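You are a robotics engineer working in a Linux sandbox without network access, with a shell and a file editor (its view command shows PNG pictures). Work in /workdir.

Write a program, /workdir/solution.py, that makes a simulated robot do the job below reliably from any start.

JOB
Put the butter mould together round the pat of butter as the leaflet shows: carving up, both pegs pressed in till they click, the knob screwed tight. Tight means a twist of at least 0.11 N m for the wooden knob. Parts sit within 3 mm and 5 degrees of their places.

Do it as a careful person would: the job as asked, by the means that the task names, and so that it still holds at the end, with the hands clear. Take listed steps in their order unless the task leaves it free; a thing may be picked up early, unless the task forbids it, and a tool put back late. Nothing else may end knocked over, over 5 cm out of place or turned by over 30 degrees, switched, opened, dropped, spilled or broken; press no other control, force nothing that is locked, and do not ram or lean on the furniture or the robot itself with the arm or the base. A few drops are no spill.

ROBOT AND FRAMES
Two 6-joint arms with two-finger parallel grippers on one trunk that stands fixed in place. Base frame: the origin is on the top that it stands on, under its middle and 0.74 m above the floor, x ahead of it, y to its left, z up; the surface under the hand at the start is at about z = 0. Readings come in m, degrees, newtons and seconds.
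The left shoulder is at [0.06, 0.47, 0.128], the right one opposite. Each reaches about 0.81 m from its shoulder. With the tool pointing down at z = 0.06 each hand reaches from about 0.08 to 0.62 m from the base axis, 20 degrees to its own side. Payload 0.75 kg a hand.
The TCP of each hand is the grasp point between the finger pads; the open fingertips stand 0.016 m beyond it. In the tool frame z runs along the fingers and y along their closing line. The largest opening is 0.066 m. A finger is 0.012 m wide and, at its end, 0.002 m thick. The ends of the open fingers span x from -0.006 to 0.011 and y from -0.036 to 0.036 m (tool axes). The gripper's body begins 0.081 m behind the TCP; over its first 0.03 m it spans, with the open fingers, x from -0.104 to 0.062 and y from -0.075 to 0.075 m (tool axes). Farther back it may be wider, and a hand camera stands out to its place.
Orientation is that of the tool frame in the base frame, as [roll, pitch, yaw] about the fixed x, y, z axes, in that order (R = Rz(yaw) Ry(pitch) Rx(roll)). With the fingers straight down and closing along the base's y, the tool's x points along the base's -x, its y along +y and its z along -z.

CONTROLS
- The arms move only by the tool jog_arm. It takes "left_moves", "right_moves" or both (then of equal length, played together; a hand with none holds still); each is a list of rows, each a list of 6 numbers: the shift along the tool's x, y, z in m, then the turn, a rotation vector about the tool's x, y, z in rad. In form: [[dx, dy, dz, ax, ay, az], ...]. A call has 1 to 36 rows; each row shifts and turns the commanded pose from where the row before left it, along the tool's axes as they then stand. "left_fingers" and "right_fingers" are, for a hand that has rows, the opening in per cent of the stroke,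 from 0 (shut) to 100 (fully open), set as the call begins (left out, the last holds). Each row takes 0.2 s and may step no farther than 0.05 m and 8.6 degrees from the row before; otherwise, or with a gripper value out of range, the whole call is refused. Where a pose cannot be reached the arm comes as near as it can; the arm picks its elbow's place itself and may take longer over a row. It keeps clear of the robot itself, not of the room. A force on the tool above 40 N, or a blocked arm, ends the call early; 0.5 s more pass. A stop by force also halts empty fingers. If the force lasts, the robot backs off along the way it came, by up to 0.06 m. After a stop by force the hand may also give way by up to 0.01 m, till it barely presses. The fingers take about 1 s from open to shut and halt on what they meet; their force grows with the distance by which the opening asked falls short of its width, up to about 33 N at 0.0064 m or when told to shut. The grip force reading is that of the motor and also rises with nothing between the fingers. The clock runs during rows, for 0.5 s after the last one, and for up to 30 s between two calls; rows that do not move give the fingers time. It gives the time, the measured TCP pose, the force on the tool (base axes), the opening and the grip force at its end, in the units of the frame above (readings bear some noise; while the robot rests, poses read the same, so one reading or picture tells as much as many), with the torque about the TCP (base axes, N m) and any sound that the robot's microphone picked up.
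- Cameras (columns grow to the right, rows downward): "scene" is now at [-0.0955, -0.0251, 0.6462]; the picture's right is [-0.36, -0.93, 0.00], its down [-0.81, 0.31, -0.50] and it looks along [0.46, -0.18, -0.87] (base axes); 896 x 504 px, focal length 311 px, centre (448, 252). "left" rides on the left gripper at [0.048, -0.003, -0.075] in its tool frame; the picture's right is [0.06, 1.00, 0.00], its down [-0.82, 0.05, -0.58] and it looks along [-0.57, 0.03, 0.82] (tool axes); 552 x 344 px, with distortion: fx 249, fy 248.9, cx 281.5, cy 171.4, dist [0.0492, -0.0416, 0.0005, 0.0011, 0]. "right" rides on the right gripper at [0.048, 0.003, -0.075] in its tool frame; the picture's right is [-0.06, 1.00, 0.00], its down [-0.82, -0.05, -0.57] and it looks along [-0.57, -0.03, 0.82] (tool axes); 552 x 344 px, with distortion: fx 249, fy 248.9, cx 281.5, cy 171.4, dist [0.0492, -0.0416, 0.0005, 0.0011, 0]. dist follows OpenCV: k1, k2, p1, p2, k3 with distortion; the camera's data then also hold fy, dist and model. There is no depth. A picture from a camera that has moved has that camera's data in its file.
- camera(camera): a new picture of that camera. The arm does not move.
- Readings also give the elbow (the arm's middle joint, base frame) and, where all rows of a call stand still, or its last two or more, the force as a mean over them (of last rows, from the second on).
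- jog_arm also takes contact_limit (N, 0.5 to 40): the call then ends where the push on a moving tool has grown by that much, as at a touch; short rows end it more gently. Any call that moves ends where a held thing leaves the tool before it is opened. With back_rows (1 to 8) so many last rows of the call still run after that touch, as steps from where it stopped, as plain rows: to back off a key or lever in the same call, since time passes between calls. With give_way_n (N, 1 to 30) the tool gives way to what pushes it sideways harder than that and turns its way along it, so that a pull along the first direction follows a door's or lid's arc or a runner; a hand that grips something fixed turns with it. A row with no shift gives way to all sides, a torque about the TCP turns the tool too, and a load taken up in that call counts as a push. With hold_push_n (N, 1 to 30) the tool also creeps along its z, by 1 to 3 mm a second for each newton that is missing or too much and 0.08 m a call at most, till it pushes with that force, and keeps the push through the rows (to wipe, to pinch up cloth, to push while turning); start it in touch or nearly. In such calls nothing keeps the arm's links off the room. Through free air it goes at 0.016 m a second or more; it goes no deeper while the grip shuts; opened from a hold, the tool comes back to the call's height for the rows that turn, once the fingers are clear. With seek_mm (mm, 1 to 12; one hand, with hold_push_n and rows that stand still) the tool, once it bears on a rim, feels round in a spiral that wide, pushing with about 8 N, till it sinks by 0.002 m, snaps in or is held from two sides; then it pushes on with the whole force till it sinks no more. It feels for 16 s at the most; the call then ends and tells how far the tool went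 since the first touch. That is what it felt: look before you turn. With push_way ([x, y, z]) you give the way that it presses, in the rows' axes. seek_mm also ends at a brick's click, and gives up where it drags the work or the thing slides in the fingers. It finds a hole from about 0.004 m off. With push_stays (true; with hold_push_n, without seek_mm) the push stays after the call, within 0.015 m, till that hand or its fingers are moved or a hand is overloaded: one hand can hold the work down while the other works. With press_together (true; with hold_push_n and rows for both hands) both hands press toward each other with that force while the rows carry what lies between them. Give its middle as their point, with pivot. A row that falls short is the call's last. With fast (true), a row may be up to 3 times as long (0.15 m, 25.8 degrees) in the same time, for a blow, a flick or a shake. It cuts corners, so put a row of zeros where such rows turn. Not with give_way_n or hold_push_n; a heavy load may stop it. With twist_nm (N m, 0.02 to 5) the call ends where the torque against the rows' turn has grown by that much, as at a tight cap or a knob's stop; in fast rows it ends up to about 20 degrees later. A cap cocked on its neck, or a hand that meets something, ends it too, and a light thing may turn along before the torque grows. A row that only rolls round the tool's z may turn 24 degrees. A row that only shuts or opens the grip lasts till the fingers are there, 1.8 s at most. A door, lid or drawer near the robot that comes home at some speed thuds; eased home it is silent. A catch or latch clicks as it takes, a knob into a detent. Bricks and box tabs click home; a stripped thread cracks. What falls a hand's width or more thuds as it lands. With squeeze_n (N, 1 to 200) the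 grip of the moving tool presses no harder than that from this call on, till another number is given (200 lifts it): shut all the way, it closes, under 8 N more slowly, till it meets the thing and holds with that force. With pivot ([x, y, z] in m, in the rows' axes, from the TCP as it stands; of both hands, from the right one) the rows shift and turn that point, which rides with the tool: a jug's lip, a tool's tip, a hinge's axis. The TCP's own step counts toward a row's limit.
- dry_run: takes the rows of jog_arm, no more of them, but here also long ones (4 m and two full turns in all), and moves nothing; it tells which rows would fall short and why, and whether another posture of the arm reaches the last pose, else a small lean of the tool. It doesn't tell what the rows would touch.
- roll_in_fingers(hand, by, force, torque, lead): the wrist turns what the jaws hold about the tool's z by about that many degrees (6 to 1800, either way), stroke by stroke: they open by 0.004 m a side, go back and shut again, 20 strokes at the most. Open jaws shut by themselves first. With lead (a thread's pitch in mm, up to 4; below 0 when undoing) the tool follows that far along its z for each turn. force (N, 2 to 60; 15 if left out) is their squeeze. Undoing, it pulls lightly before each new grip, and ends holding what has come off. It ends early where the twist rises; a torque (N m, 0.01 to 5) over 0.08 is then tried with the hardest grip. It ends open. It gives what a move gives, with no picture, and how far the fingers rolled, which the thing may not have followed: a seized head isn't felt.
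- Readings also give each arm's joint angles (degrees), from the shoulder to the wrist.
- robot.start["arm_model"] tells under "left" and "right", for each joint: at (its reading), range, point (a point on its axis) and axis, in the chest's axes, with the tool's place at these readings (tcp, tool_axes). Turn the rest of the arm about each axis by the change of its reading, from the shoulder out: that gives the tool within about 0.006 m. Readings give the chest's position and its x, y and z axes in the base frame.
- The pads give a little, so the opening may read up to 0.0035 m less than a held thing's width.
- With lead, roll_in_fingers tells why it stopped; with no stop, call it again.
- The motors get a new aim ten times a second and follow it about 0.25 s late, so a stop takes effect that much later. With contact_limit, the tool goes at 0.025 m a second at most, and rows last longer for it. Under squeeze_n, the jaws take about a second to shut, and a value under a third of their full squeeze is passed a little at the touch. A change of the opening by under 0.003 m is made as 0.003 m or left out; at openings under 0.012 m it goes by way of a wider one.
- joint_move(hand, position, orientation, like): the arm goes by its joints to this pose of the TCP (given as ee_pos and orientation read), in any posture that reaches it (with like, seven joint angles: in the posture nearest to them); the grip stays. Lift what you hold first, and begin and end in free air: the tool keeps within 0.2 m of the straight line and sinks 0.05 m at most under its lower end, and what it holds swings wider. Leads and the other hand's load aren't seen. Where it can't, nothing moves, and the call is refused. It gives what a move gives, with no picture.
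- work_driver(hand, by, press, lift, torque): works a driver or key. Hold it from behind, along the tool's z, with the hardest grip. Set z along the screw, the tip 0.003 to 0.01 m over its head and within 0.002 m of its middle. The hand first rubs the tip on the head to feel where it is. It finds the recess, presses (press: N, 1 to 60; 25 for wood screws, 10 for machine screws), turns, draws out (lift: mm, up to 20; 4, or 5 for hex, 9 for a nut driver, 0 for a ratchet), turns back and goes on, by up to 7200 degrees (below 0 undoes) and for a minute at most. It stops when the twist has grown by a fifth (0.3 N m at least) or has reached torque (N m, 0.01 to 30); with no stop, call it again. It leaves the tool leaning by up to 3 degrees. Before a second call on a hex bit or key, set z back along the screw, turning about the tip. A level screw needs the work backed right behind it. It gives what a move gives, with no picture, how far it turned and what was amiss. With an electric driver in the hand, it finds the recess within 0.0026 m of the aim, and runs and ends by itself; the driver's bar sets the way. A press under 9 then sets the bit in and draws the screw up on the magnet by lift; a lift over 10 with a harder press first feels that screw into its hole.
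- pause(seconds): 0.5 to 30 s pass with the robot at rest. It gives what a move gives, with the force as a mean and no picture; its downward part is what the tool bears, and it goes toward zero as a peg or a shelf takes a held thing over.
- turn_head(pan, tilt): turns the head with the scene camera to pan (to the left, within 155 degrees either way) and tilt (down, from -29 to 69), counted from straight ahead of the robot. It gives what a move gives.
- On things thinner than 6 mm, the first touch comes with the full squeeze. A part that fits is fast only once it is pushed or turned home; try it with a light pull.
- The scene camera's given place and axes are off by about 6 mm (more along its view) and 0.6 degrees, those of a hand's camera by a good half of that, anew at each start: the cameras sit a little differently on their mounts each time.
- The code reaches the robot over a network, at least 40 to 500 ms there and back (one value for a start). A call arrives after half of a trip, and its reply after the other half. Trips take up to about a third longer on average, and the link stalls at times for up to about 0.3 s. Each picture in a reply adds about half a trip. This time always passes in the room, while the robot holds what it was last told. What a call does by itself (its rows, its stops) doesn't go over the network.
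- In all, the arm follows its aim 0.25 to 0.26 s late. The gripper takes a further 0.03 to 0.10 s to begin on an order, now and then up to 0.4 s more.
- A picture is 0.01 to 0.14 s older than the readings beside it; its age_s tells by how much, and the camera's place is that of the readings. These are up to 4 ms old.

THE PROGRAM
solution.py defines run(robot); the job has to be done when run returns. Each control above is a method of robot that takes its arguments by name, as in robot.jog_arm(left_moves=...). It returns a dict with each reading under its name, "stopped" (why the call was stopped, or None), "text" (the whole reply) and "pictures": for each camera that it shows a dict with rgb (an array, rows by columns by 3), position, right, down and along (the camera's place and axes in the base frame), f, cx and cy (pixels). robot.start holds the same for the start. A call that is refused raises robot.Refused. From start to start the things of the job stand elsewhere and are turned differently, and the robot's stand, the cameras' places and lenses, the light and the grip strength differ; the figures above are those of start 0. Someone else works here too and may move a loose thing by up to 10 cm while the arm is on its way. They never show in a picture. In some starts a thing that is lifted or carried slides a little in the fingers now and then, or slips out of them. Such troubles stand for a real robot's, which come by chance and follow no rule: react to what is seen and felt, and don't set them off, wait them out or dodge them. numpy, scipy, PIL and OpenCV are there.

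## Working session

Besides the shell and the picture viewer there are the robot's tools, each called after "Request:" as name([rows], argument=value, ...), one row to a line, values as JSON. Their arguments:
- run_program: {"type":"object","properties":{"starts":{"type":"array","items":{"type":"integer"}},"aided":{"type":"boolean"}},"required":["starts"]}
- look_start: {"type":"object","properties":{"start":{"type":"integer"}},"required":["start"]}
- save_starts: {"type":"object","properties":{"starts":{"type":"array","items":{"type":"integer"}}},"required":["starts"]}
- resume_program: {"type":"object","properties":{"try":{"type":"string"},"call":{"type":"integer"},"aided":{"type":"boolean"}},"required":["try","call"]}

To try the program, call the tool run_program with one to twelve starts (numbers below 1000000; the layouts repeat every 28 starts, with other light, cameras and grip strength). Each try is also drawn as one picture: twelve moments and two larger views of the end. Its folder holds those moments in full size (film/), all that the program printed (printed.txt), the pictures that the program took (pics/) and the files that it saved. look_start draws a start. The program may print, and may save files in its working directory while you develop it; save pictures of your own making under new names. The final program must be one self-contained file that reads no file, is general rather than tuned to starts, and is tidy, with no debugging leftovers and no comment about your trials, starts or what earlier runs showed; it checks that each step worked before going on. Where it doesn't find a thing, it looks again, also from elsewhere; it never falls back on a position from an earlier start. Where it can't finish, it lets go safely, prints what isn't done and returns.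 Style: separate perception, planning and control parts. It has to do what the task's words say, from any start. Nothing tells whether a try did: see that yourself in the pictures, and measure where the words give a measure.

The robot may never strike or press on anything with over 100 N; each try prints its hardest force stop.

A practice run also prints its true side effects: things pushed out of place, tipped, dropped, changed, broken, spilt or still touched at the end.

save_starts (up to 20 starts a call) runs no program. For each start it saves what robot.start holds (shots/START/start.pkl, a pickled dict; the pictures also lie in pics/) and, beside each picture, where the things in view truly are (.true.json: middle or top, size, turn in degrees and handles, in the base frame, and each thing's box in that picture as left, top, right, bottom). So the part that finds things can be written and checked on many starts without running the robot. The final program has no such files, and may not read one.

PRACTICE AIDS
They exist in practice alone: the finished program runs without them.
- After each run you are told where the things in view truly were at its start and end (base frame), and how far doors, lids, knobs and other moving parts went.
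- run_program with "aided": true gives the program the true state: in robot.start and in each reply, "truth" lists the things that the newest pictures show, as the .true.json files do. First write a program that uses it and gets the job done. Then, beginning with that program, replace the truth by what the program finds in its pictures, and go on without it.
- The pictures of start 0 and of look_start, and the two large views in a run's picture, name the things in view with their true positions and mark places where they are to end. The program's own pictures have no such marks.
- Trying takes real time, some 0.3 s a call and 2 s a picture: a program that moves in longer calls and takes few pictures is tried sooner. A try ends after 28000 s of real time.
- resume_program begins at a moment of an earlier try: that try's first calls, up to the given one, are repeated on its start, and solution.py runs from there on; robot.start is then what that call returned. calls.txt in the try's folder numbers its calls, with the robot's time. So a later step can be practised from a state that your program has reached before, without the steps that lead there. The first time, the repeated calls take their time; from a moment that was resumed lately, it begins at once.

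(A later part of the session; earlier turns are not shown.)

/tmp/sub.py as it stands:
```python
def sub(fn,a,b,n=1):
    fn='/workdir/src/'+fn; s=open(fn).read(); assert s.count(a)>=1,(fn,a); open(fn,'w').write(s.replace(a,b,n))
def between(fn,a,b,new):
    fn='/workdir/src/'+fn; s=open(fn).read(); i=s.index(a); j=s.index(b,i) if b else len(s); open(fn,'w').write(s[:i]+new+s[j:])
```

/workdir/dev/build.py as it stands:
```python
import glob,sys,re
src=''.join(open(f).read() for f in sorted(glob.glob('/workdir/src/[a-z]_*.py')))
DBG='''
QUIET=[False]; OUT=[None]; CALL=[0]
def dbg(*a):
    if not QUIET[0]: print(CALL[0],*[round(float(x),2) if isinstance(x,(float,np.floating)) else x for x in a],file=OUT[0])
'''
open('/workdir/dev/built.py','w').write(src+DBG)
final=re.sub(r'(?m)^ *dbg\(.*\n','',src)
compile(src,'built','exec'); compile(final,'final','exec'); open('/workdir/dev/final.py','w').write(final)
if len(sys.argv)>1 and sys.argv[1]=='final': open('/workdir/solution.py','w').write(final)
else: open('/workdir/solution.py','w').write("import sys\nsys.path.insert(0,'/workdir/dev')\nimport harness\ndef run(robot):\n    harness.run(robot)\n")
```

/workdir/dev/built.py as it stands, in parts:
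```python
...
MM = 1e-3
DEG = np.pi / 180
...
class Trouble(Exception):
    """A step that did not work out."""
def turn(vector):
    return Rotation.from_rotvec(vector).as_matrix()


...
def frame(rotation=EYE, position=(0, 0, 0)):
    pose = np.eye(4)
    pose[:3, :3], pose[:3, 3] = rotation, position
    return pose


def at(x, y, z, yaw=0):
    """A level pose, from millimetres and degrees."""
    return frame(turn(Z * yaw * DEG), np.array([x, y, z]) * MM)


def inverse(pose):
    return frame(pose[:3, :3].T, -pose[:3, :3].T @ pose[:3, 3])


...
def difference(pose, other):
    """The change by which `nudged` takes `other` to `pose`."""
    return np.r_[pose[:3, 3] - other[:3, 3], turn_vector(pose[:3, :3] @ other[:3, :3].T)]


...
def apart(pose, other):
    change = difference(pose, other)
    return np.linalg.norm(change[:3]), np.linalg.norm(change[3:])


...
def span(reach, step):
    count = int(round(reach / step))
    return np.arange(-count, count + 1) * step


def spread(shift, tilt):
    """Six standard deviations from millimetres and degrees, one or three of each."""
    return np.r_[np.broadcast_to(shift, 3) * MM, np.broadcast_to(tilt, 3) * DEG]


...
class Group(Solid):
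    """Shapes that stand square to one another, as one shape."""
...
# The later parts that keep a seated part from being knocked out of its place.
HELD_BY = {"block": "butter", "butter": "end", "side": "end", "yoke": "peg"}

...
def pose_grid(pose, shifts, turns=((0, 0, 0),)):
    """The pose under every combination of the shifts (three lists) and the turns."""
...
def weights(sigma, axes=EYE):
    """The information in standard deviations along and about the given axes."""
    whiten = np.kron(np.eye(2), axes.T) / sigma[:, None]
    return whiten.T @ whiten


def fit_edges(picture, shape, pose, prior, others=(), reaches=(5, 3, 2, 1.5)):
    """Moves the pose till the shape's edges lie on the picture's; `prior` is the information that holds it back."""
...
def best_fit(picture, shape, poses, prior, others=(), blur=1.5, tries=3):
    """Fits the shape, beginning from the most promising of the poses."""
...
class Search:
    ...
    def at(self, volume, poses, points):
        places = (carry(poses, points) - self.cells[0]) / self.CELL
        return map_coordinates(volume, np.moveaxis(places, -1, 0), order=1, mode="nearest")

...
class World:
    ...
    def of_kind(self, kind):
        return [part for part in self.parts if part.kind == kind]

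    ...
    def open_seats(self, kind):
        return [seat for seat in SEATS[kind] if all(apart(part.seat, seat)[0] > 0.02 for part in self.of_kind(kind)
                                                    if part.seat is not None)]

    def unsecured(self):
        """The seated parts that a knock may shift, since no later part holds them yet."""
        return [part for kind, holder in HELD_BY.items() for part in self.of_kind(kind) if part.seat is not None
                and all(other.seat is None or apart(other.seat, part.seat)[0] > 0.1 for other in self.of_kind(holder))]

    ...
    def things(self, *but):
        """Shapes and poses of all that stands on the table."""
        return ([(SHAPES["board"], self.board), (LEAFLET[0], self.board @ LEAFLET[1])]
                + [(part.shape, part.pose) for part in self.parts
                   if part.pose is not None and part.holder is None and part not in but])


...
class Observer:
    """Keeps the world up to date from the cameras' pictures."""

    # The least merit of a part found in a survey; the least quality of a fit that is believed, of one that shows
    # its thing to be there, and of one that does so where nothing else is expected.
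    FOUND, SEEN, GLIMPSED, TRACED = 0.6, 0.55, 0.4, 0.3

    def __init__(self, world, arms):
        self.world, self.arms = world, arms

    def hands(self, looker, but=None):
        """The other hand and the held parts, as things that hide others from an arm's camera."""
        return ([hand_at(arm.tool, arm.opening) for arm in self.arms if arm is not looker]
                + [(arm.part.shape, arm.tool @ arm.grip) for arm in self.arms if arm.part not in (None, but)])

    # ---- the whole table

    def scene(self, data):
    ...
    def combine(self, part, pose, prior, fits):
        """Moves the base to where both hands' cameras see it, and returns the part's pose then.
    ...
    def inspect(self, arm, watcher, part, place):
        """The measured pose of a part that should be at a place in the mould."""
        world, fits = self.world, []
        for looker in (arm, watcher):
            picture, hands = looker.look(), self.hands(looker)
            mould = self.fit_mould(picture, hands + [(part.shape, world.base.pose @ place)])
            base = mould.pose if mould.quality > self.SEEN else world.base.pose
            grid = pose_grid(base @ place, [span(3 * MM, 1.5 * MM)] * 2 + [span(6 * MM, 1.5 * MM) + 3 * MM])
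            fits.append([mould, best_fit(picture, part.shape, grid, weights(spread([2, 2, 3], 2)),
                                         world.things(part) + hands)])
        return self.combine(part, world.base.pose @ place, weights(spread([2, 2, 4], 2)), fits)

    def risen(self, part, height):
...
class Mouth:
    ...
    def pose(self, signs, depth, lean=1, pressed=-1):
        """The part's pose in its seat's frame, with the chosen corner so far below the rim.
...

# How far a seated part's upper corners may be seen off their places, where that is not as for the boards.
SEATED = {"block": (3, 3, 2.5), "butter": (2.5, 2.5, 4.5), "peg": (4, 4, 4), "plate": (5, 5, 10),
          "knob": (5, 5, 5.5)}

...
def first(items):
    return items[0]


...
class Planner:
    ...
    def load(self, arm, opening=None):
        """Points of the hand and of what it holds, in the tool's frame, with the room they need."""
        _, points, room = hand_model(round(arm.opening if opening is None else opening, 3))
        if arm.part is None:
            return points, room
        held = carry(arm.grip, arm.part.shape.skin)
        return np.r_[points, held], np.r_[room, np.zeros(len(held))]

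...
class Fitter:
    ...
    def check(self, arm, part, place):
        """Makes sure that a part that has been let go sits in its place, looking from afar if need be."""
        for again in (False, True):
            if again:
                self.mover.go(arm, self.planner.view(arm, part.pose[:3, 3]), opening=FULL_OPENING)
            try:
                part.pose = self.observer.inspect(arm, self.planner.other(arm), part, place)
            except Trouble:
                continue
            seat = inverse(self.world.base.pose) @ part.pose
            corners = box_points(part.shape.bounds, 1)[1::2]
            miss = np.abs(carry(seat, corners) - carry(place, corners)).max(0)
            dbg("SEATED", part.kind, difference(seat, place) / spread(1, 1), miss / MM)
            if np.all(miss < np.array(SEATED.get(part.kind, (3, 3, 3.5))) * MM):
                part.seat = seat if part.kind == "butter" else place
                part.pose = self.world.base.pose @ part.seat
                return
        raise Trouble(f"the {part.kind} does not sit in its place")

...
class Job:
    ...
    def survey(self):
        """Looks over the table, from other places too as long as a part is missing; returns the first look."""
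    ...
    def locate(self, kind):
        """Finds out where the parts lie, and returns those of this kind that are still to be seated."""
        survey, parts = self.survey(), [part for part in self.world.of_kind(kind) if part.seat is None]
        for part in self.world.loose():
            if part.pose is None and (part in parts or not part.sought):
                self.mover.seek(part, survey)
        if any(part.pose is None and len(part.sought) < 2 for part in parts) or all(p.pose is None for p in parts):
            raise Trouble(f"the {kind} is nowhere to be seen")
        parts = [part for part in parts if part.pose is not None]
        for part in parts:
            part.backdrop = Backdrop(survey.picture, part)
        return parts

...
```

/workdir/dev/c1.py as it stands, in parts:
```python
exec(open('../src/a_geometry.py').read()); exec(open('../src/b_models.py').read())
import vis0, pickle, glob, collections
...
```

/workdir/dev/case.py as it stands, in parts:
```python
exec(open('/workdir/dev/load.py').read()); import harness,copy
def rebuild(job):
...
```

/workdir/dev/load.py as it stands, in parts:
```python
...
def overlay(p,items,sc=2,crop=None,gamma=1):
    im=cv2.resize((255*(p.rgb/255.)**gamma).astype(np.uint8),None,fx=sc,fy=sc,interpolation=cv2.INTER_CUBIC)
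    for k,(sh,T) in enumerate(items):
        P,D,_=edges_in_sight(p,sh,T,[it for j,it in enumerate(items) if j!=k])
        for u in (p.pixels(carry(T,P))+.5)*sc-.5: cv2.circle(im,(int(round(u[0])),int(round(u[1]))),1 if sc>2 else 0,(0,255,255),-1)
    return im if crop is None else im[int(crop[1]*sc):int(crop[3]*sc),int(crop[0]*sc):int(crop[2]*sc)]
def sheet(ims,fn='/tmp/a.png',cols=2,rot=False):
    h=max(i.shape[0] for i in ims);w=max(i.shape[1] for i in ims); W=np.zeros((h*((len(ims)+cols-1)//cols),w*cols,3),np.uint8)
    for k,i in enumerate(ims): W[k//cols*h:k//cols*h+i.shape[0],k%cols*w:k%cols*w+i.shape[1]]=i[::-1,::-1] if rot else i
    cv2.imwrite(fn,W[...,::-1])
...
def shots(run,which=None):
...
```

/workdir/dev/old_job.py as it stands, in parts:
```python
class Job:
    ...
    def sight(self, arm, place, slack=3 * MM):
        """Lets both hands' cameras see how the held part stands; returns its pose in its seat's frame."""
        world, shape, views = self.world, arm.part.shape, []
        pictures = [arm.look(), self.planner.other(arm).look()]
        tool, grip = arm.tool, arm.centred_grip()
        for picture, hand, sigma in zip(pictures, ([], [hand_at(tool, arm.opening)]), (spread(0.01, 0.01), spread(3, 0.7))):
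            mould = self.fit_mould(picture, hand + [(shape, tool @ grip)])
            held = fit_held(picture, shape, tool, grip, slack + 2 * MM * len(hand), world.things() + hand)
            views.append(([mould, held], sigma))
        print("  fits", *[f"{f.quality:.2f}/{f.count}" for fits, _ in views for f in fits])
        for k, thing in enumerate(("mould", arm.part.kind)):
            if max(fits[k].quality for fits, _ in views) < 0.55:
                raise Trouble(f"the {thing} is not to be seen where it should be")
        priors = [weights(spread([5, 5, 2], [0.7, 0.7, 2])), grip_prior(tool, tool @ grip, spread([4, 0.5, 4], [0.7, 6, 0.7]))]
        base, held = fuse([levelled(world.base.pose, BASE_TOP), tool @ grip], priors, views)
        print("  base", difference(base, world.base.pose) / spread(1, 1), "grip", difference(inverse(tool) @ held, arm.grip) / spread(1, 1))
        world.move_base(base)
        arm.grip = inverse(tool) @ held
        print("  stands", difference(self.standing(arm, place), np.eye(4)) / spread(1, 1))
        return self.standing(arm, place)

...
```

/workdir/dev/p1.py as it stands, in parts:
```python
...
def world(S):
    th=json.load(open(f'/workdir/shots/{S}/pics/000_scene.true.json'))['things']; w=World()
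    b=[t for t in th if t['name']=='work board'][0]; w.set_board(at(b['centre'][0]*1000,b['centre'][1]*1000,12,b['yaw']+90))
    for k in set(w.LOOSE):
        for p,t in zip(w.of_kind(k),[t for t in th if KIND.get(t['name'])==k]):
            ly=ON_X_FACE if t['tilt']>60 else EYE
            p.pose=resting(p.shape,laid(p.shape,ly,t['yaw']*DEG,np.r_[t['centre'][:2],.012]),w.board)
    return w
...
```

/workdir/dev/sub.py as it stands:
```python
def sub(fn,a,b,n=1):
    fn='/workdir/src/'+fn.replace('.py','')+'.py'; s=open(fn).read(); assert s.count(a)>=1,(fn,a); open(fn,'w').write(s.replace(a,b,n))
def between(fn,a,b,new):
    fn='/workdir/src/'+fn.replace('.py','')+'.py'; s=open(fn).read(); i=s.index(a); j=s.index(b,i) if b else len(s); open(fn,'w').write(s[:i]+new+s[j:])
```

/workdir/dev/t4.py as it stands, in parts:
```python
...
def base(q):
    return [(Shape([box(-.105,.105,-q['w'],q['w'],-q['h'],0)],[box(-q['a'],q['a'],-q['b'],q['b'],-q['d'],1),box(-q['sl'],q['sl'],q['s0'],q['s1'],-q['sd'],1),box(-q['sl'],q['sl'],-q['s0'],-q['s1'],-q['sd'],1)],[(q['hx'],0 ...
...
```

```bash
cd /workdir; grep -h "SEATED end" runs/05[4-8]*/dbg.txt | awk '{$1="";print}' | head -80
```

```text
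 SEATED end [-0.26 0.75 -0.25 0.22 0.36 0.2 ] [0.38 0.76 0.41]
 SEATED end [-0.5 0.43 -0.46 -0.17 1.65 -0.33] [0.69 0.45 0.68]
 SEATED end [ 0.05 -0.24 0.5 -0.72 0.01 0.37] [0.28 0.27 0.93]
 SEATED end [ 0.14 0.18 0.66 0.22 0.58 -0.05] [0.17 0.19 0.83]
 SEATED end [-0.33 -0.32 -0.79 0.21 0.28 0.14] [0.41 0.33 0.93]
 SEATED end [ 0.46 0.84 -0. -0.06 0.42 -0.14] [0.55 0.85 0.07]
 SEATED end [ 0.46 0.41 -0.38 -0.22 0.34 -0.03] [0.47 0.41 0.53]
 SEATED end [-0.2 0.51 0.45 0.31 0.16 0.11] [0.26 0.52 0.65]
 SEATED end [-0.03 -0.45 0.1 0.21 0.24 0.03] [0.05 0.45 0.24]
 SEATED end [-0.2 -0.17 -0.6 0.57 0.02 -0.19] [0.32 0.18 0.94]
 SEATED end [-0.05 0.81 2.32 -1.19 -0.66 0.37] [0.27 0.85 3.08]
 SEATED end [-0.03 -4.23 0.62 0.16 0.1 -0.56] [0.37 4.27 0.73]
 SEATED end [-0.8 -2.45 -0.44 0.21 0.66 0.05] [0.84 2.46 0.61]
 SEATED end [-0.02 0.58 -0.08 -0.49 -0.05 0.55] [0.36 0.62 0.38]
 SEATED end [ 0.61 -0.84 -0.01 -0.01 0.39 0.01] [0.61 0.84 0.04]
 SEATED end [-0.09 -1.25 -0.33 -0.39 1.56 -0.18] [0.2 1.27 0.67]
 SEATED end [ 0.06 -0.74 0.77 -0.14 0.18 0.25] [0.21 0.76 0.87]
 SEATED end [-0.17 0.91 0.05 -0.19 0.07 -0.12] [0.24 0.92 0.17]
 SEATED end [-0.04 -1.71 0.13 1.32 0.41 -0.43] [0.3 1.75 0.95]
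 SEATED end [ 0.16 -0.91 -0.09 0.34 0.34 0.23] [0.29 0.93 0.32]
 SEATED end [-0.37 0.08 0.47 0.07 0.43 -0.42] [0.63 0.11 0.54]
 SEATED end [ 0.03 -0.14 -0.27 -0.06 -0.17 0.55] [0.36 0.18 0.32]
 SEATED end [-0.42 -0.08 -0.36 -0.07 -0.51 -0.22] [0.56 0.1 0.44]
 SEATED end [-0.22 0.98 0.51 1.18 1.86 0.16] [0.31 1. 1.35]
 SEATED end [ 0.34 0.64 0.54 -0.33 -2.29 -0.11] [0.41 0.64 0.9 ]
 SEATED end [ 0.3 -0.5 -0.61 -0.91 0.03 0.24] [0.44 0.52 1.16]
 SEATED end [ 0.53 -0.24 -0.02 -0.13 1.31 0.46] [0.8 0.27 0.19]
 SEATED end [ 0.1 -0.29 -0.44 -0.04 0.06 0.05] [0.13 0.29 0.47]
 SEATED end [ 0.29 0.95 0.93 -0.36 -1.52 -0.2 ] [0.41 0.96 1.25]
 SEATED end [-0.2 -0.93 -0.43 -0.31 0.08 -0.02] [0.21 0.93 0.62]
 SEATED end [ 0.34 -4.3 0.56 -0.46 -1.52 -0.11] [0.41 4.31 0.95]
 SEATED end [ 0.45 -4.37 0.08 0.02 0.69 -0.2 ] [0.57 4.38 0.14]
 SEATED end [-0.44 -0.33 0.01 -0.64 0.34 -0.03] [0.46 0.33 0.42]
 SEATED end [ 0.04 0.47 -1.26 -0.72 1.04 0.08] [0.1 0.47 1.76]
 SEATED end [-0.48 0.3 -0.26 -0.23 0.65 -0.07] [0.51 0.31 0.44]
 SEATED end [-0.35 -0.07 -0.53 -0. 0.08 0.06] [0.38 0.07 0.54]
 SEATED end [ 0.04 0.58 0.01 0.14 1.43 -0.34] [0.25 0.6 0.19]
 SEATED end [ 0.3 -0.54 -1.06 0.59 2.58 0.07] [0.34 0.55 1.59]
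 SEATED end [-0.37 0.49 0.37 -0.15 0.89 -0.05] [0.4 0.49 0.53]
 SEATED end [-0.27 6.81 -0.09 -0.78 -1.84 1.06] [0.9 6.9 0.7]
 SEATED end [ 0.65 0.39 0.15 -0.04 -1.36 -0.06] [0.69 0.39 0.27]
 SEATED end [ 0.19 0.81 -0.37 -1.37 -0.66 0.04] [0.21 0.83 1.24]
 SEATED end [-3.18 2.96 -1.03 -3.76 1.54 -0.65] [3.55 3.08 3.4 ]
 SEATED end [-0.75 3.55 -0.84 0.12 -0.08 0.08] [0.8 3.55 0.92]
 SEATED end [-0.06 0.96 -0.18 0.28 0.63 -0.06] [0.1 0.97 0.39]
 SEATED end [-0.42 -1.74 -0.18 -0.18 0.73 0.07] [0.46 1.74 0.34]
 SEATED end [ 0.16 0.07 -0.34 0.01 1.6 -0.16] [0.26 0.08 0.46]
 SEATED end [-0.03 0.53 -0.46 -0.3 -0.08 0.15] [0.12 0.54 0.65]
 SEATED end [-0.28 -0.86 -0.29 -0.82 -1.12 -0.24] [0.43 0.88 0.87]
 SEATED end [ 0.02 0.02 -0.28 -0.04 0.21 0.55] [0.35 0.06 0.31]
 SEATED end [ 0.37 -0.89 -0.26 0.29 -0.06 0.12] [0.44 0.9 0.44]
 SEATED end [ 0.08 0.53 -0. 0.06 -0.53 -0.06] [0.11 0.53 0.07]
```

```bash
cd /workdir; cat > /tmp/t1.py <<'E'
exec(open('/workdir/dev/load.py').read())
import harness,built
sh=shots('058_start148',list(range(254,378)))
ims=[]
for n,(p,a,job) in sh.items():
    if a is None or n not in (254,255,264,265,267,268,273,274,277,278,307,308,310,311,328,329,349,350): continue
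    w=job.world; ob=job.observer
    hands=ob.hands(a)
    loose=[q for q in w.parts if q.kind=='end' and q.holder is None and q.pose is not None]
    mould,members=w.mould()
    grid = pose_grid(w.base.pose, [span(8 * MM, 2 * MM)] * 2 + [span(3 * MM, 3 * MM)], np.outer(span(2 * DEG, DEG), Z))
    pr=weights(spread([5, 5, 3], [1, 1, 2]))
    f=built.best_fit(p,mould,grid,pr,w.things(*members)+hands,2)
    g=built.best_fit(p,w.base.shape,grid,pr,w.things(w.base)+hands,2)
    print(n,a.name,f'{f.quality:.2f}/{f.count}',difference(f.pose,w.base.pose)/S,f'{g.quality:.2f}/{g.count}',difference(g.pose,w.base.pose)/S, w.base.pose[:3,3]/MM)
    if n in (277,278,310,311): ims.append(overlay(p,[(mould,g.pose)],sc=1.7))
sheet(ims)
E
python /tmp/t1.py; grep -i "mould base" runs/058_start148/*.txt | head
```

```text
254 right 0.69/634 [-0.1  -0.55 -0.39 -0.02 -0.03  0.18] 0.82/118 [-0.28 -0.52 -0.57 -0.07  0.23  0.27] [306.09 -51.6   32.09]
255 left 0.81/569 [-0.59 -0.82  0.05  0.5   0.53  0.17] 0.70/89 [-3.05 -3.97  5.03 -0.07 -0.16 -0.15] [306.09 -51.6   32.09]
264 right 0.53/457 [ 0.01 -0.57 -0.05  0.31  0.11  0.28] 0.96/75 [-0.04 -0.59 -0.31  0.28  0.15  0.32] [306.05 -51.54  31.92]
265 left 0.59/439 [ 2.01 -8.79 -1.69  0.73 -1.81  0.2 ] 0.65/87 [-2.81 -1.98  4.56  0.06 -0.18 -0.11] [306.05 -51.54  31.92]
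267 right 0.45/306 [-6.61 -0.03  1.39 -1.27  1.58  0.56] 0.90/63 [-0.68 -0.25  0.8  -0.79  1.81  0.41] [306.95 -52.44  30.73]
268 left 0.64/399 [ 1.21 -0.21 -0.31 -0.77 -0.72  0.32] 0.95/27 [ 2.36 -2.   -2.92  0.03  0.01  0.78] [306.95 -52.44  30.73]
273 right 0.38/339 [-6.88  5.45  0.71  0.4   1.14  0.44] 0.85/68 [ 0.03  5.91  1.58 -0.14  1.65  0.22] [306.2  -58.59  29.96]
274 left 0.42/427 [ 3.57  6.02 -2.   -0.05 -1.04  0.13] 0.23/111 [-7.42  4.21 -3.09 -0.06  0.1   0.18] [306.2  -58.59  29.96]
277 right 0.35/927 [ 5.98  5.81  1.99 -0.2   0.89  0.75] 0.92/139 [ 0.89  6.39  0.39 -0.15 -0.11  0.31] [306.2  -58.59  32.  ]
278 left 0.36/544 [1.69 6.33 2.97 1.48 0.34 2.1 ] 0.75/43 [-0.48 -5.71 -0.16  0.14  0.01  0.16] [306.2  -58.59  32.  ]
307 right 0.41/342 [ 3.27  6.68 -0.33 -0.75 -0.22  0.37] 0.81/52 [-7.99  5.91 -0.34  0.01 -0.19  0.34] [306.2  -58.59  32.  ]
308 left 0.36/912 [-4.04  7.9   3.27  0.83 -0.25  2.27] 0.77/98 [ 0.39  5.8   3.33  0.78 -0.32  0.42] [306.2  -58.59  32.  ]
310 right 0.38/337 [ 1.9   8.81 -4.41 -0.47 -0.01  0.34] 0.78/30 [ 4.    7.59 -3.07 -0.01  0.17  0.55] [306.2  -58.59  32.  ]
311 left 0.37/792 [ 8.42  5.14  1.04 -0.32 -0.04  0.26] 0.81/95 [ 0.55  5.57  2.68  0.62 -0.17  0.37] [306.2  -58.59  32.  ]
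328 right 0.40/404 [ 2.23  7.83  0.01 -1.66 -0.54  0.27] 0.93/44 [ 2.    6.1  -0.2   0.01 -0.06  0.4 ] [306.2  -58.59  32.  ]
329 left 0.38/854 [-8.03  6.16  3.7   0.67 -1.26  0.12] 0.74/109 [-0.87  5.77  1.35 -0.29  0.05 -0.14] [306.2  -58.59  32.  ]
349 right 0.32/392 [ 1.24  9.27  2.95 -1.18 -0.17 -0.12] 0.58/75 [-8.    5.84 -0.56  0.01 -0.13  0.27] [306.2  -58.59  32.  ]
350 left 0.39/739 [ 3.76  5.98 -2.96 -0.99 -2.38 -1.12] 0.73/119 [-0.06  5.74  0.25 -0.4  -0.19 -0.14] [306.2  -58.59  32.  ]
```

```bash
cd /workdir; cat > /tmp/t2.py <<'E'
exec(open('/workdir/dev/load.py').read())
import harness,built
which=(254,255,264,265,267,268,273,274,277,278,307,308,310,311,328,329,349,350)
sh=shots('058_start148',which)
ims=[]
for n,(p,a,job) in sh.items():
    w=job.world; ob=job.observer
    hands=ob.hands(a)
    mould,members=w.mould()
    base=w.base.pose.copy(); base[:3,3]=[0.306,-0.0522,0.032]
    grid = pose_grid(base, [span(8 * MM, 2 * MM)] * 2 + [span(3 * MM, 3 * MM)], np.outer(span(2 * DEG, DEG), Z))
    pr=weights(spread([5, 5, 3], [1, 1, 2]))
    out=[]
    t=time.time()
    for leans in itertools.product((0,2,4),repeat=2):
        mem=[(w.base.shape,np.eye(4))]; k=0
        for part in members[1:]:
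            seat=part.seat
            if part.kind=='side':
                hinge=at(0,-6,-62)
                seat=seat@hinge@frame(turn(X*leans[k]*DEG))@inverse(hinge); k+=1
            mem.append((part.shape,seat))
        f=built.best_fit(p,built.Group(mem),grid,pr,w.things(*members)+hands,2)
        out.append((f.quality,leans,difference(f.pose,base)/S))
    b=max(out,key=lambda o:o[0])
    print(n,a.name,' '.join(f'{o[0]:.2f}' for o in out),b[1],b[2],round((time.time()-t)/9,2))
E
python /tmp/t2.py
```

```text
254 right 0.69 0.61 0.58 0.62 0.51 0.41 0.56 0.55 0.57 (0, 0) [-0.02  0.03 -0.3  -0.02 -0.02  0.18] 0.38
255 left 0.81 0.72 0.56 0.72 0.58 0.52 0.57 0.52 0.54 (0, 0) [-0.51 -0.24  0.14  0.51  0.54  0.17] 0.34
264 right 0.53 0.45 0.54 0.57 0.70 0.52 0.70 0.59 0.48 (4, 0) [ 0.09  0.02 -0.12  0.32 -0.21  0.21] 0.33
265 left 0.60 0.58 0.51 0.56 0.60 0.53 0.77 0.69 0.61 (4, 0) [-0.82 -0.11  0.24  0.65  0.5   0.15] 0.34
267 right 0.44 0.43 0.37 0.46 0.45 0.53 0.60 0.65 0.58 (4, 2) [-0.28 -0.18  0.16 -1.19  0.6   0.48] 0.34
268 left 0.64 0.64 0.58 0.69 0.68 0.61 0.69 0.62 0.62 (4, 0) [ 0.56 -0.32 -0.67 -0.58  1.59  0.58] 0.34
273 right 0.38 0.39 0.42 0.39 0.40 0.33 0.45 0.43 0.46 (4, 4) [ 0.41 -0.62 -1.43 -0.17 -1.24  0.33] 0.31
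274 left 0.46 0.52 0.57 0.58 0.53 0.56 0.58 0.60 0.56 (4, 2) [-1.53 -0.02  2.89  0.13 -0.33 -0.03] 0.32
277 right 0.35 0.43 0.43 0.39 0.41 0.42 0.32 0.40 0.49 (4, 4) [ 2.18 -0.93  3.03  0.51 -2.4  -1.01] 0.39
278 left 0.38 0.42 0.48 0.45 0.42 0.51 0.48 0.51 0.57 (4, 4) [ 0.74 -0.32  0.09  0.31 -1.65  0.13] 0.33
307 right 0.42 0.41 0.50 0.24 0.48 0.40 0.41 0.41 0.48 (0, 4) [ 0.34  0.15  0.53 -0.44  1.89  0.5 ] 0.33
308 left 0.35 0.39 0.42 0.36 0.44 0.45 0.44 0.52 0.54 (4, 4) [ 0.1  -0.11  3.85  0.61 -1.94  0.41] 0.42
310 right 0.41 0.40 0.41 0.38 0.40 0.33 0.39 0.38 0.46 (4, 4) [ 0.17  1.15  0.19 -0.87  0.73  0.1 ] 0.31
311 left 0.46 0.42 0.45 0.39 0.45 0.46 0.43 0.49 0.58 (4, 4) [ 0.2  -0.29  3.9   0.56 -2.03  0.39] 0.41
328 right 0.37 0.43 0.49 0.36 0.45 0.44 0.45 0.47 0.42 (0, 4) [ 0.3   0.7   0.85 -0.48  1.33  0.29] 0.31
329 left 0.39 0.46 0.47 0.44 0.46 0.47 0.50 0.54 0.60 (4, 4) [-0.33 -0.75  1.61  0.71 -1.34  0.7 ] 0.39
349 right 0.35 0.45 0.47 0.41 0.44 0.43 0.41 0.48 0.32 (4, 2) [ 0.91  1.06 -0.51 -1.6   0.    0.18] 0.32
350 left 0.39 0.44 0.46 0.45 0.44 0.53 0.57 0.53 0.57 (4, 4) [ 0.04 -0.35  1.1   0.76 -1.04  1.03] 0.41
```

```bash
cd /workdir; cat > /tmp/t3.py <<'E'
exec(open('/workdir/dev/load.py').read())
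import harness,built
which=(265,278,311,350)
sh=shots('058_start148',which)
ims=[]
for n,(p,a,job) in sh.items():
    w=job.world; ob=job.observer
    hands=ob.hands(a)
    mould,members=w.mould()
    base=w.base.pose.copy(); base[:3,3]=[0.306,-0.0522,0.032]
    g=built.fit_edges(p,w.base.shape,base,weights(spread([2, 2, 1], [1, 1, 1])),w.things(w.base)+hands)
    for part in members[1:]:
        if part.kind=='side':
            s=g.pose@part.seat
            grid=pose_grid(s,[span(2*MM,2*MM),span(8*MM,1*MM),span(4*MM,2*MM)],np.outer(span(8*DEG,2*DEG),s[:3,0]))
            f=built.best_fit(p,part.shape,grid,weights(spread(3,3)),[(q.shape,g.pose@q.seat) for q in w.parts if q.seat is not None and q is not part]+[(w.base.shape,g.pose)]+hands,1.5,6)
            print(n,f'{g.quality:.2f}',difference(g.pose,base)/S,f'{f.quality:.2f}',difference(inverse(s)@f.pose,np.eye(4))/S)
    ims.append(overlay(p,[(mould,g.pose)],sc=1.7))
sheet(ims)
E
python /tmp/t3.py
```

```text
265 0.94 [-0.25  0.   -0.04  0.07 -0.04 -0.11] 0.84 [ 2.25 -4.22  0.87  3.7   0.79  0.33]
265 0.94 [-0.25  0.   -0.04  0.07 -0.04 -0.11] 0.89 [-0.43 -0.91 -0.59  0.38 -0.35 -0.27]
278 0.95 [-0.36 -0.   -0.05 -0.03 -0.06  0.05] 0.72 [ 4.59 -4.88 -0.85  5.6   0.09 -0.53]
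278 0.95 [-0.36 -0.   -0.05 -0.03 -0.06  0.05] 0.64 [-0.56 -7.01  0.52  6.74 -0.17  0.32]
311 0.81 [ 1.41 -1.57  0.4  -0.14  0.26  0.07] 0.63 [ 0.64 -5.62 -1.48  3.38  1.57  0.67]
311 0.81 [ 1.41 -1.57  0.4  -0.14  0.26  0.07] 0.61 [ 1.57 -6.21  1.83  7.11 -0.29  0.68]
350 0.73 [ 0.17 -0.64  0.25 -0.44 -0.28 -0.16] 0.85 [ 2.16 -6.65  1.06  5.77  0.89  0.16]
350 0.73 [ 0.17 -0.64  0.25 -0.44 -0.28 -0.16] 0.67 [-0.15 -6.19  1.07  5.49 -0.25 -0.21]
```

View /tmp/a.png

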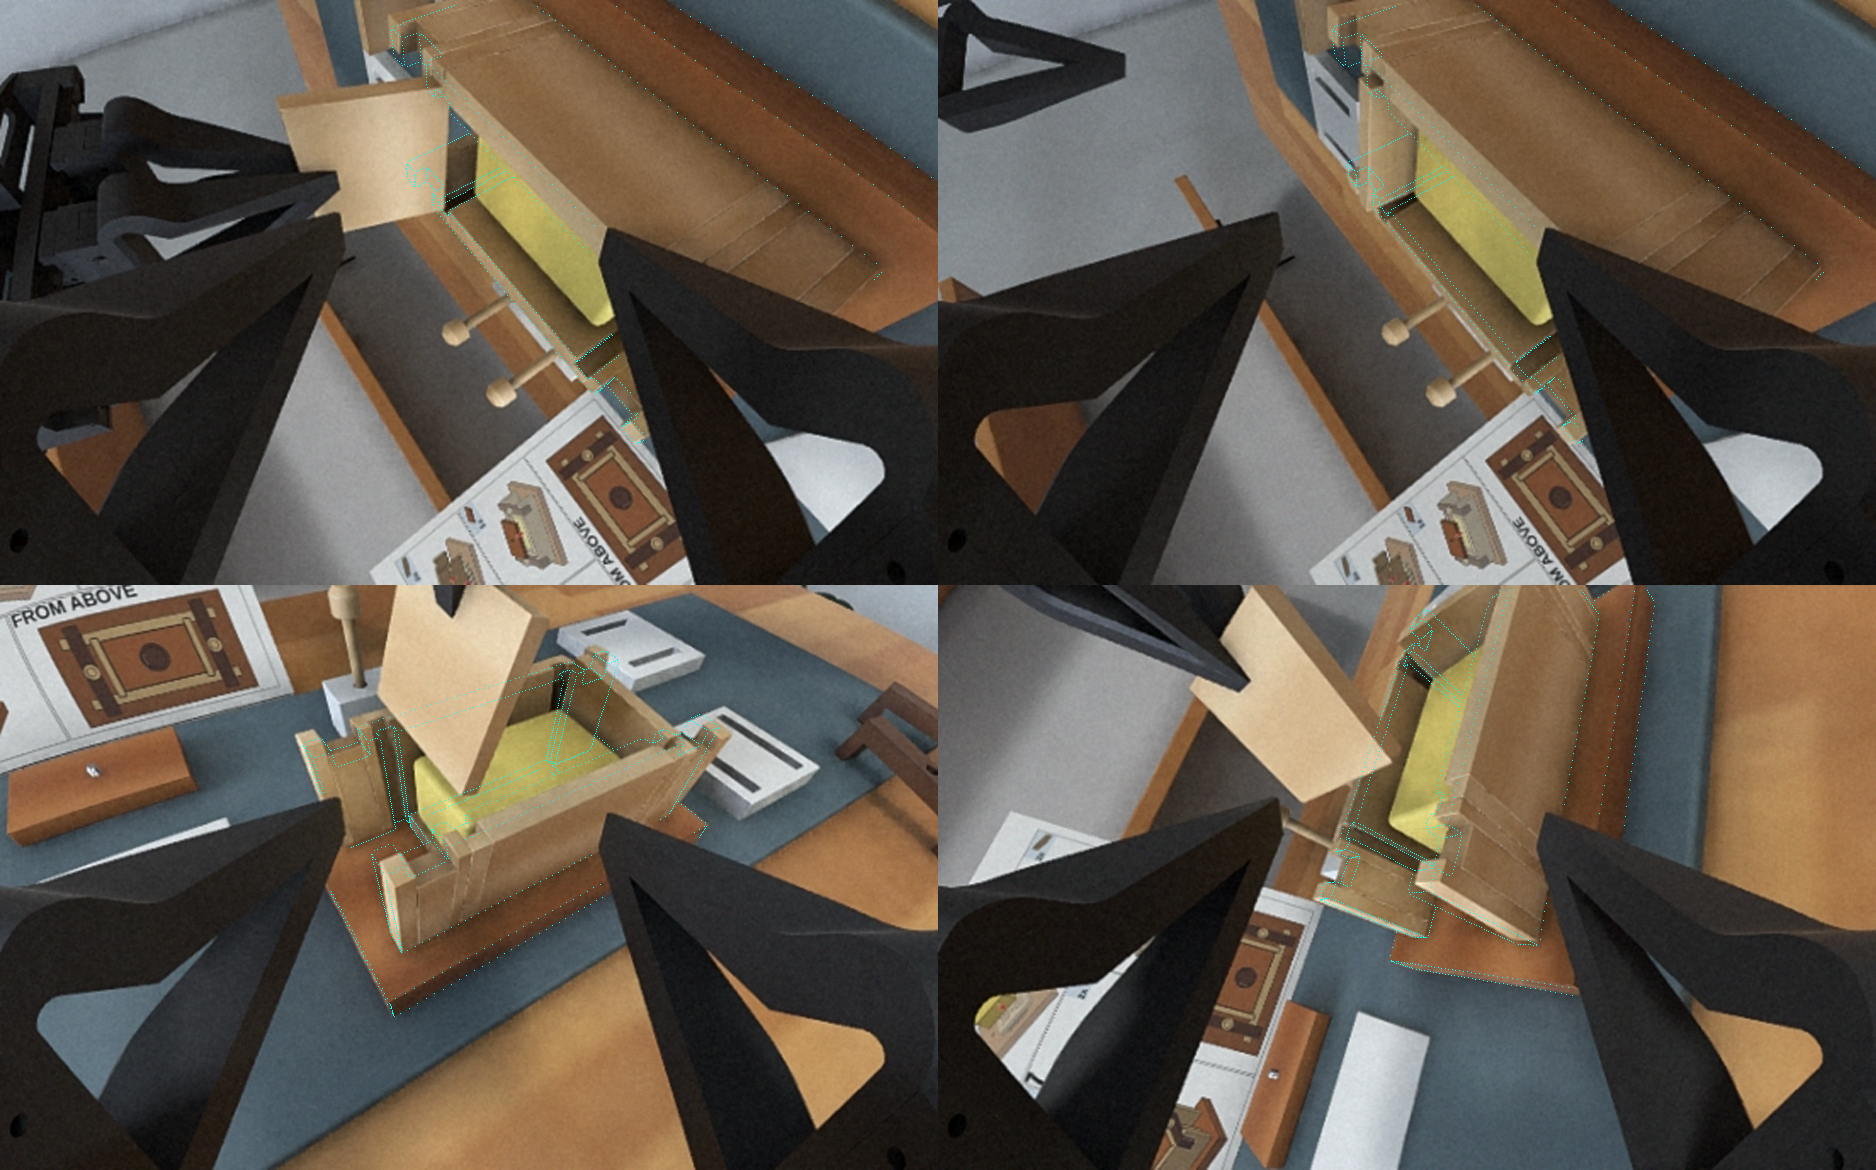

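```bash
cd /workdir; cat > /tmp/t4.py <<'E'
import glob,re
rows=[]
for f in sorted(glob.glob('runs/0[45]*/dbg.txt')):
    L=open(f).read().splitlines(); last=None
    for l in L:
        w=l.split()
        if len(w)>2 and w[1]=='fits':
            last=[float(x.split('/')[0]) for x in w[2:6]]
        if len(w)>2 and w[1]=='SEATED' and last:
            rows.append((w[2],max(last[0],last[2]),f.split('/')[1],l))
import numpy as np
for k in ('block','butter','side','end','yoke','peg','plate','knob'):
    q=np.array([r[1] for r in rows if r[0]==k]); print(k,len(q),np.percentile(q,[0,1,5,25,50]).round(2))
for r in sorted([r for r in rows if r[1]<0.62],key=lambda r:r[1]): print(r[1:])
for r in rows:
    if r[0]=='end':
        m=[float(x) for x in re.findall(r'\[([^\]]*)\]',r[3])[1].split()]
        if m[0]>1.5 or m[1]>3 or m[2]>3: print(r[1:])
E
python /tmp/t4.py
```

```text
block 74 [0.7  0.71 0.77 0.86 0.93]
butter 81 [0.72 0.81 0.85 0.9  0.93]
side 138 [0.71 0.75 0.78 0.86 0.92]
end 137 [0.42 0.48 0.68 0.75 0.78]
yoke 116 [0.67 0.68 0.72 0.75 0.78]
peg 114 [0.69 0.69 0.73 0.77 0.8 ]
plate 58 [0.73 0.74 0.76 0.81 0.88]
knob 41 [0.57 0.58 0.64 0.67 0.7 ]
(0.42, '058_start148', '274 SEATED end [-3.18  2.96 -1.03 -3.76  1.54 -0.65] [3.55 3.08 3.4 ]')
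(0.46, '051_start44', '329 SEATED end [-0.87 -3.37  9.44 -1.69 -0.15  0.39] [ 1.1   3.41 10.47]')
(0.52, '051_start44', '325 SEATED end [ 0.4  -3.9   8.13 -1.34 -0.62  0.74] [0.84 3.96 8.99]')
(0.57, '052_start107', '512 SEATED end [ 0.38  0.65  0.61 -0.16  1.02  0.16] [0.48 0.66 0.77]')
(0.57, '058_start143', '843 SEATED knob [ 0.18 -0.08 -1.13 -0.61  0.3   0.74] [0.42 0.32 1.33]')
(0.59, '054_start122', '1029 SEATED knob [-0.3   1.25 -0.36 -1.52 -0.88  1.1 ] [0.58 1.53 0.93]')
(0.74, '049_start15', '273 SEATED end [ 0.16  0.38  4.48 -0.58 -0.39  0.51] [0.46 0.41 4.86]')
(0.52, '051_start44', '325 SEATED end [ 0.4  -3.9   8.13 -1.34 -0.62  0.74] [0.84 3.96 8.99]')
(0.46, '051_start44', '329 SEATED end [-0.87 -3.37  9.44 -1.69 -0.15  0.39] [ 1.1   3.41 10.47]')
(0.83, '052_start105', '421 SEATED end [ 0.65  0.71  1.82  1.95 -0.17  0.27] [0.82 0.75 3.01]')
(0.8, '054_start119', '316 SEATED end [-0.05  0.81  2.32 -1.19 -0.66  0.37] [0.27 0.85 3.08]')
(0.78, '054_start119', '362 SEATED end [-0.03 -4.23  0.62  0.16  0.1  -0.56] [0.37 4.27 0.73]')
(0.74, '058_start143', '348 SEATED end [ 0.34 -4.3   0.56 -0.46 -1.52 -0.11] [0.41 4.31 0.95]')
(0.87, '058_start143', '352 SEATED end [ 0.45 -4.37  0.08  0.02  0.69 -0.2 ] [0.57 4.38 0.14]')
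(0.82, '058_start147', '265 SEATED end [-0.27  6.81 -0.09 -0.78 -1.84  1.06] [0.9 6.9 0.7]')
(0.42, '058_start148', '274 SEATED end [-3.18  2.96 -1.03 -3.76  1.54 -0.65] [3.55 3.08 3.4 ]')
(0.68, '058_start148', '437 SEATED end [-0.75  3.55 -0.84  0.12 -0.08  0.08] [0.8  3.55 0.92]')
```

```bash
cd /workdir; cp -r src /tmp/src_bak_058; cat > /tmp/e1.py <<'E'
exec(open('/workdir/dev/sub.py').read())
sub('d_world','''    def unsecured(self):''','''    def due(self, kind):
        """The parts of a kind that are still to be seated; one that sits amiss in the mould comes first."""
        parts = [part for part in self.of_kind(kind) if part.seat is None]
        return [part for part, seat in itertools.product(parts, self.open_seats(kind))
                if part.pose is not None and apart(part.pose, self.base.pose @ seat)[0] < 0.02] or parts

    def unsecured(self):''')
sub('h_job','''survey, parts = self.survey(), [part for part in self.world.of_kind(kind) if part.seat is None]''','''survey, parts = self.survey(), self.world.due(kind)''')
sub('e_observer','''        return self.combine(part, world.base.pose @ place, weights(spread([2, 2, 4], 2)), fits)
''','''        pose = self.combine(part, world.base.pose @ place, weights(spread([2, 2, 4], 2)), fits)
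        if max(mould.quality for mould, _ in fits) < self.SQUARE:
            raise Trouble("the mould's boards stand askew")
        return pose
''')
sub('e_observer','''    FOUND, SEEN, GLIMPSED, TRACED = 0.6, 0.55, 0.4, 0.3
''','''    FOUND, SEEN, GLIMPSED, TRACED = 0.6, 0.55, 0.4, 0.3

    # The least quality of a fit of the mould whose boards stand square.
    SQUARE = 0.5
''')
sub('f_planning','''# How far a seated part's upper corners may be seen off their places, where that is not as for the boards.
SEATED = {"block": (3, 3, 2.5), "butter": (2.5, 2.5, 4.5), "peg": (4, 4, 4), "plate": (5, 5, 10),
          "knob": (5, 5, 5.5)}''','''# How far a seated part's upper corners may be seen off their places; the grooves hide those of an end.
SEATED = {"block": (3, 3, 2.5), "butter": (2.5, 2.5, 4.5), "side": (3, 3, 3.5), "end": (3, 8, 3.5),
          "yoke": (3, 3, 3.5), "peg": (4, 4, 4), "plate": (5, 5, 10), "knob": (5, 5, 5.5)}''')
sub('h_job','np.array(SEATED.get(part.kind, (3, 3, 3.5)))','np.array(SEATED[part.kind])')
sub('b_models','''"side": "end", "yoke": "peg"}''','''"side": "end", "end": "yoke", "yoke": "peg"}''')
E
python /tmp/e1.py; python dev/build.py; python dev/lint.py; cat solution.py
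```

```text
undefined set()
unused set()
long [] 2633
import sys
sys.path.insert(0,'/workdir/dev')
import harness
def run(robot):
    harness.run(robot)
```

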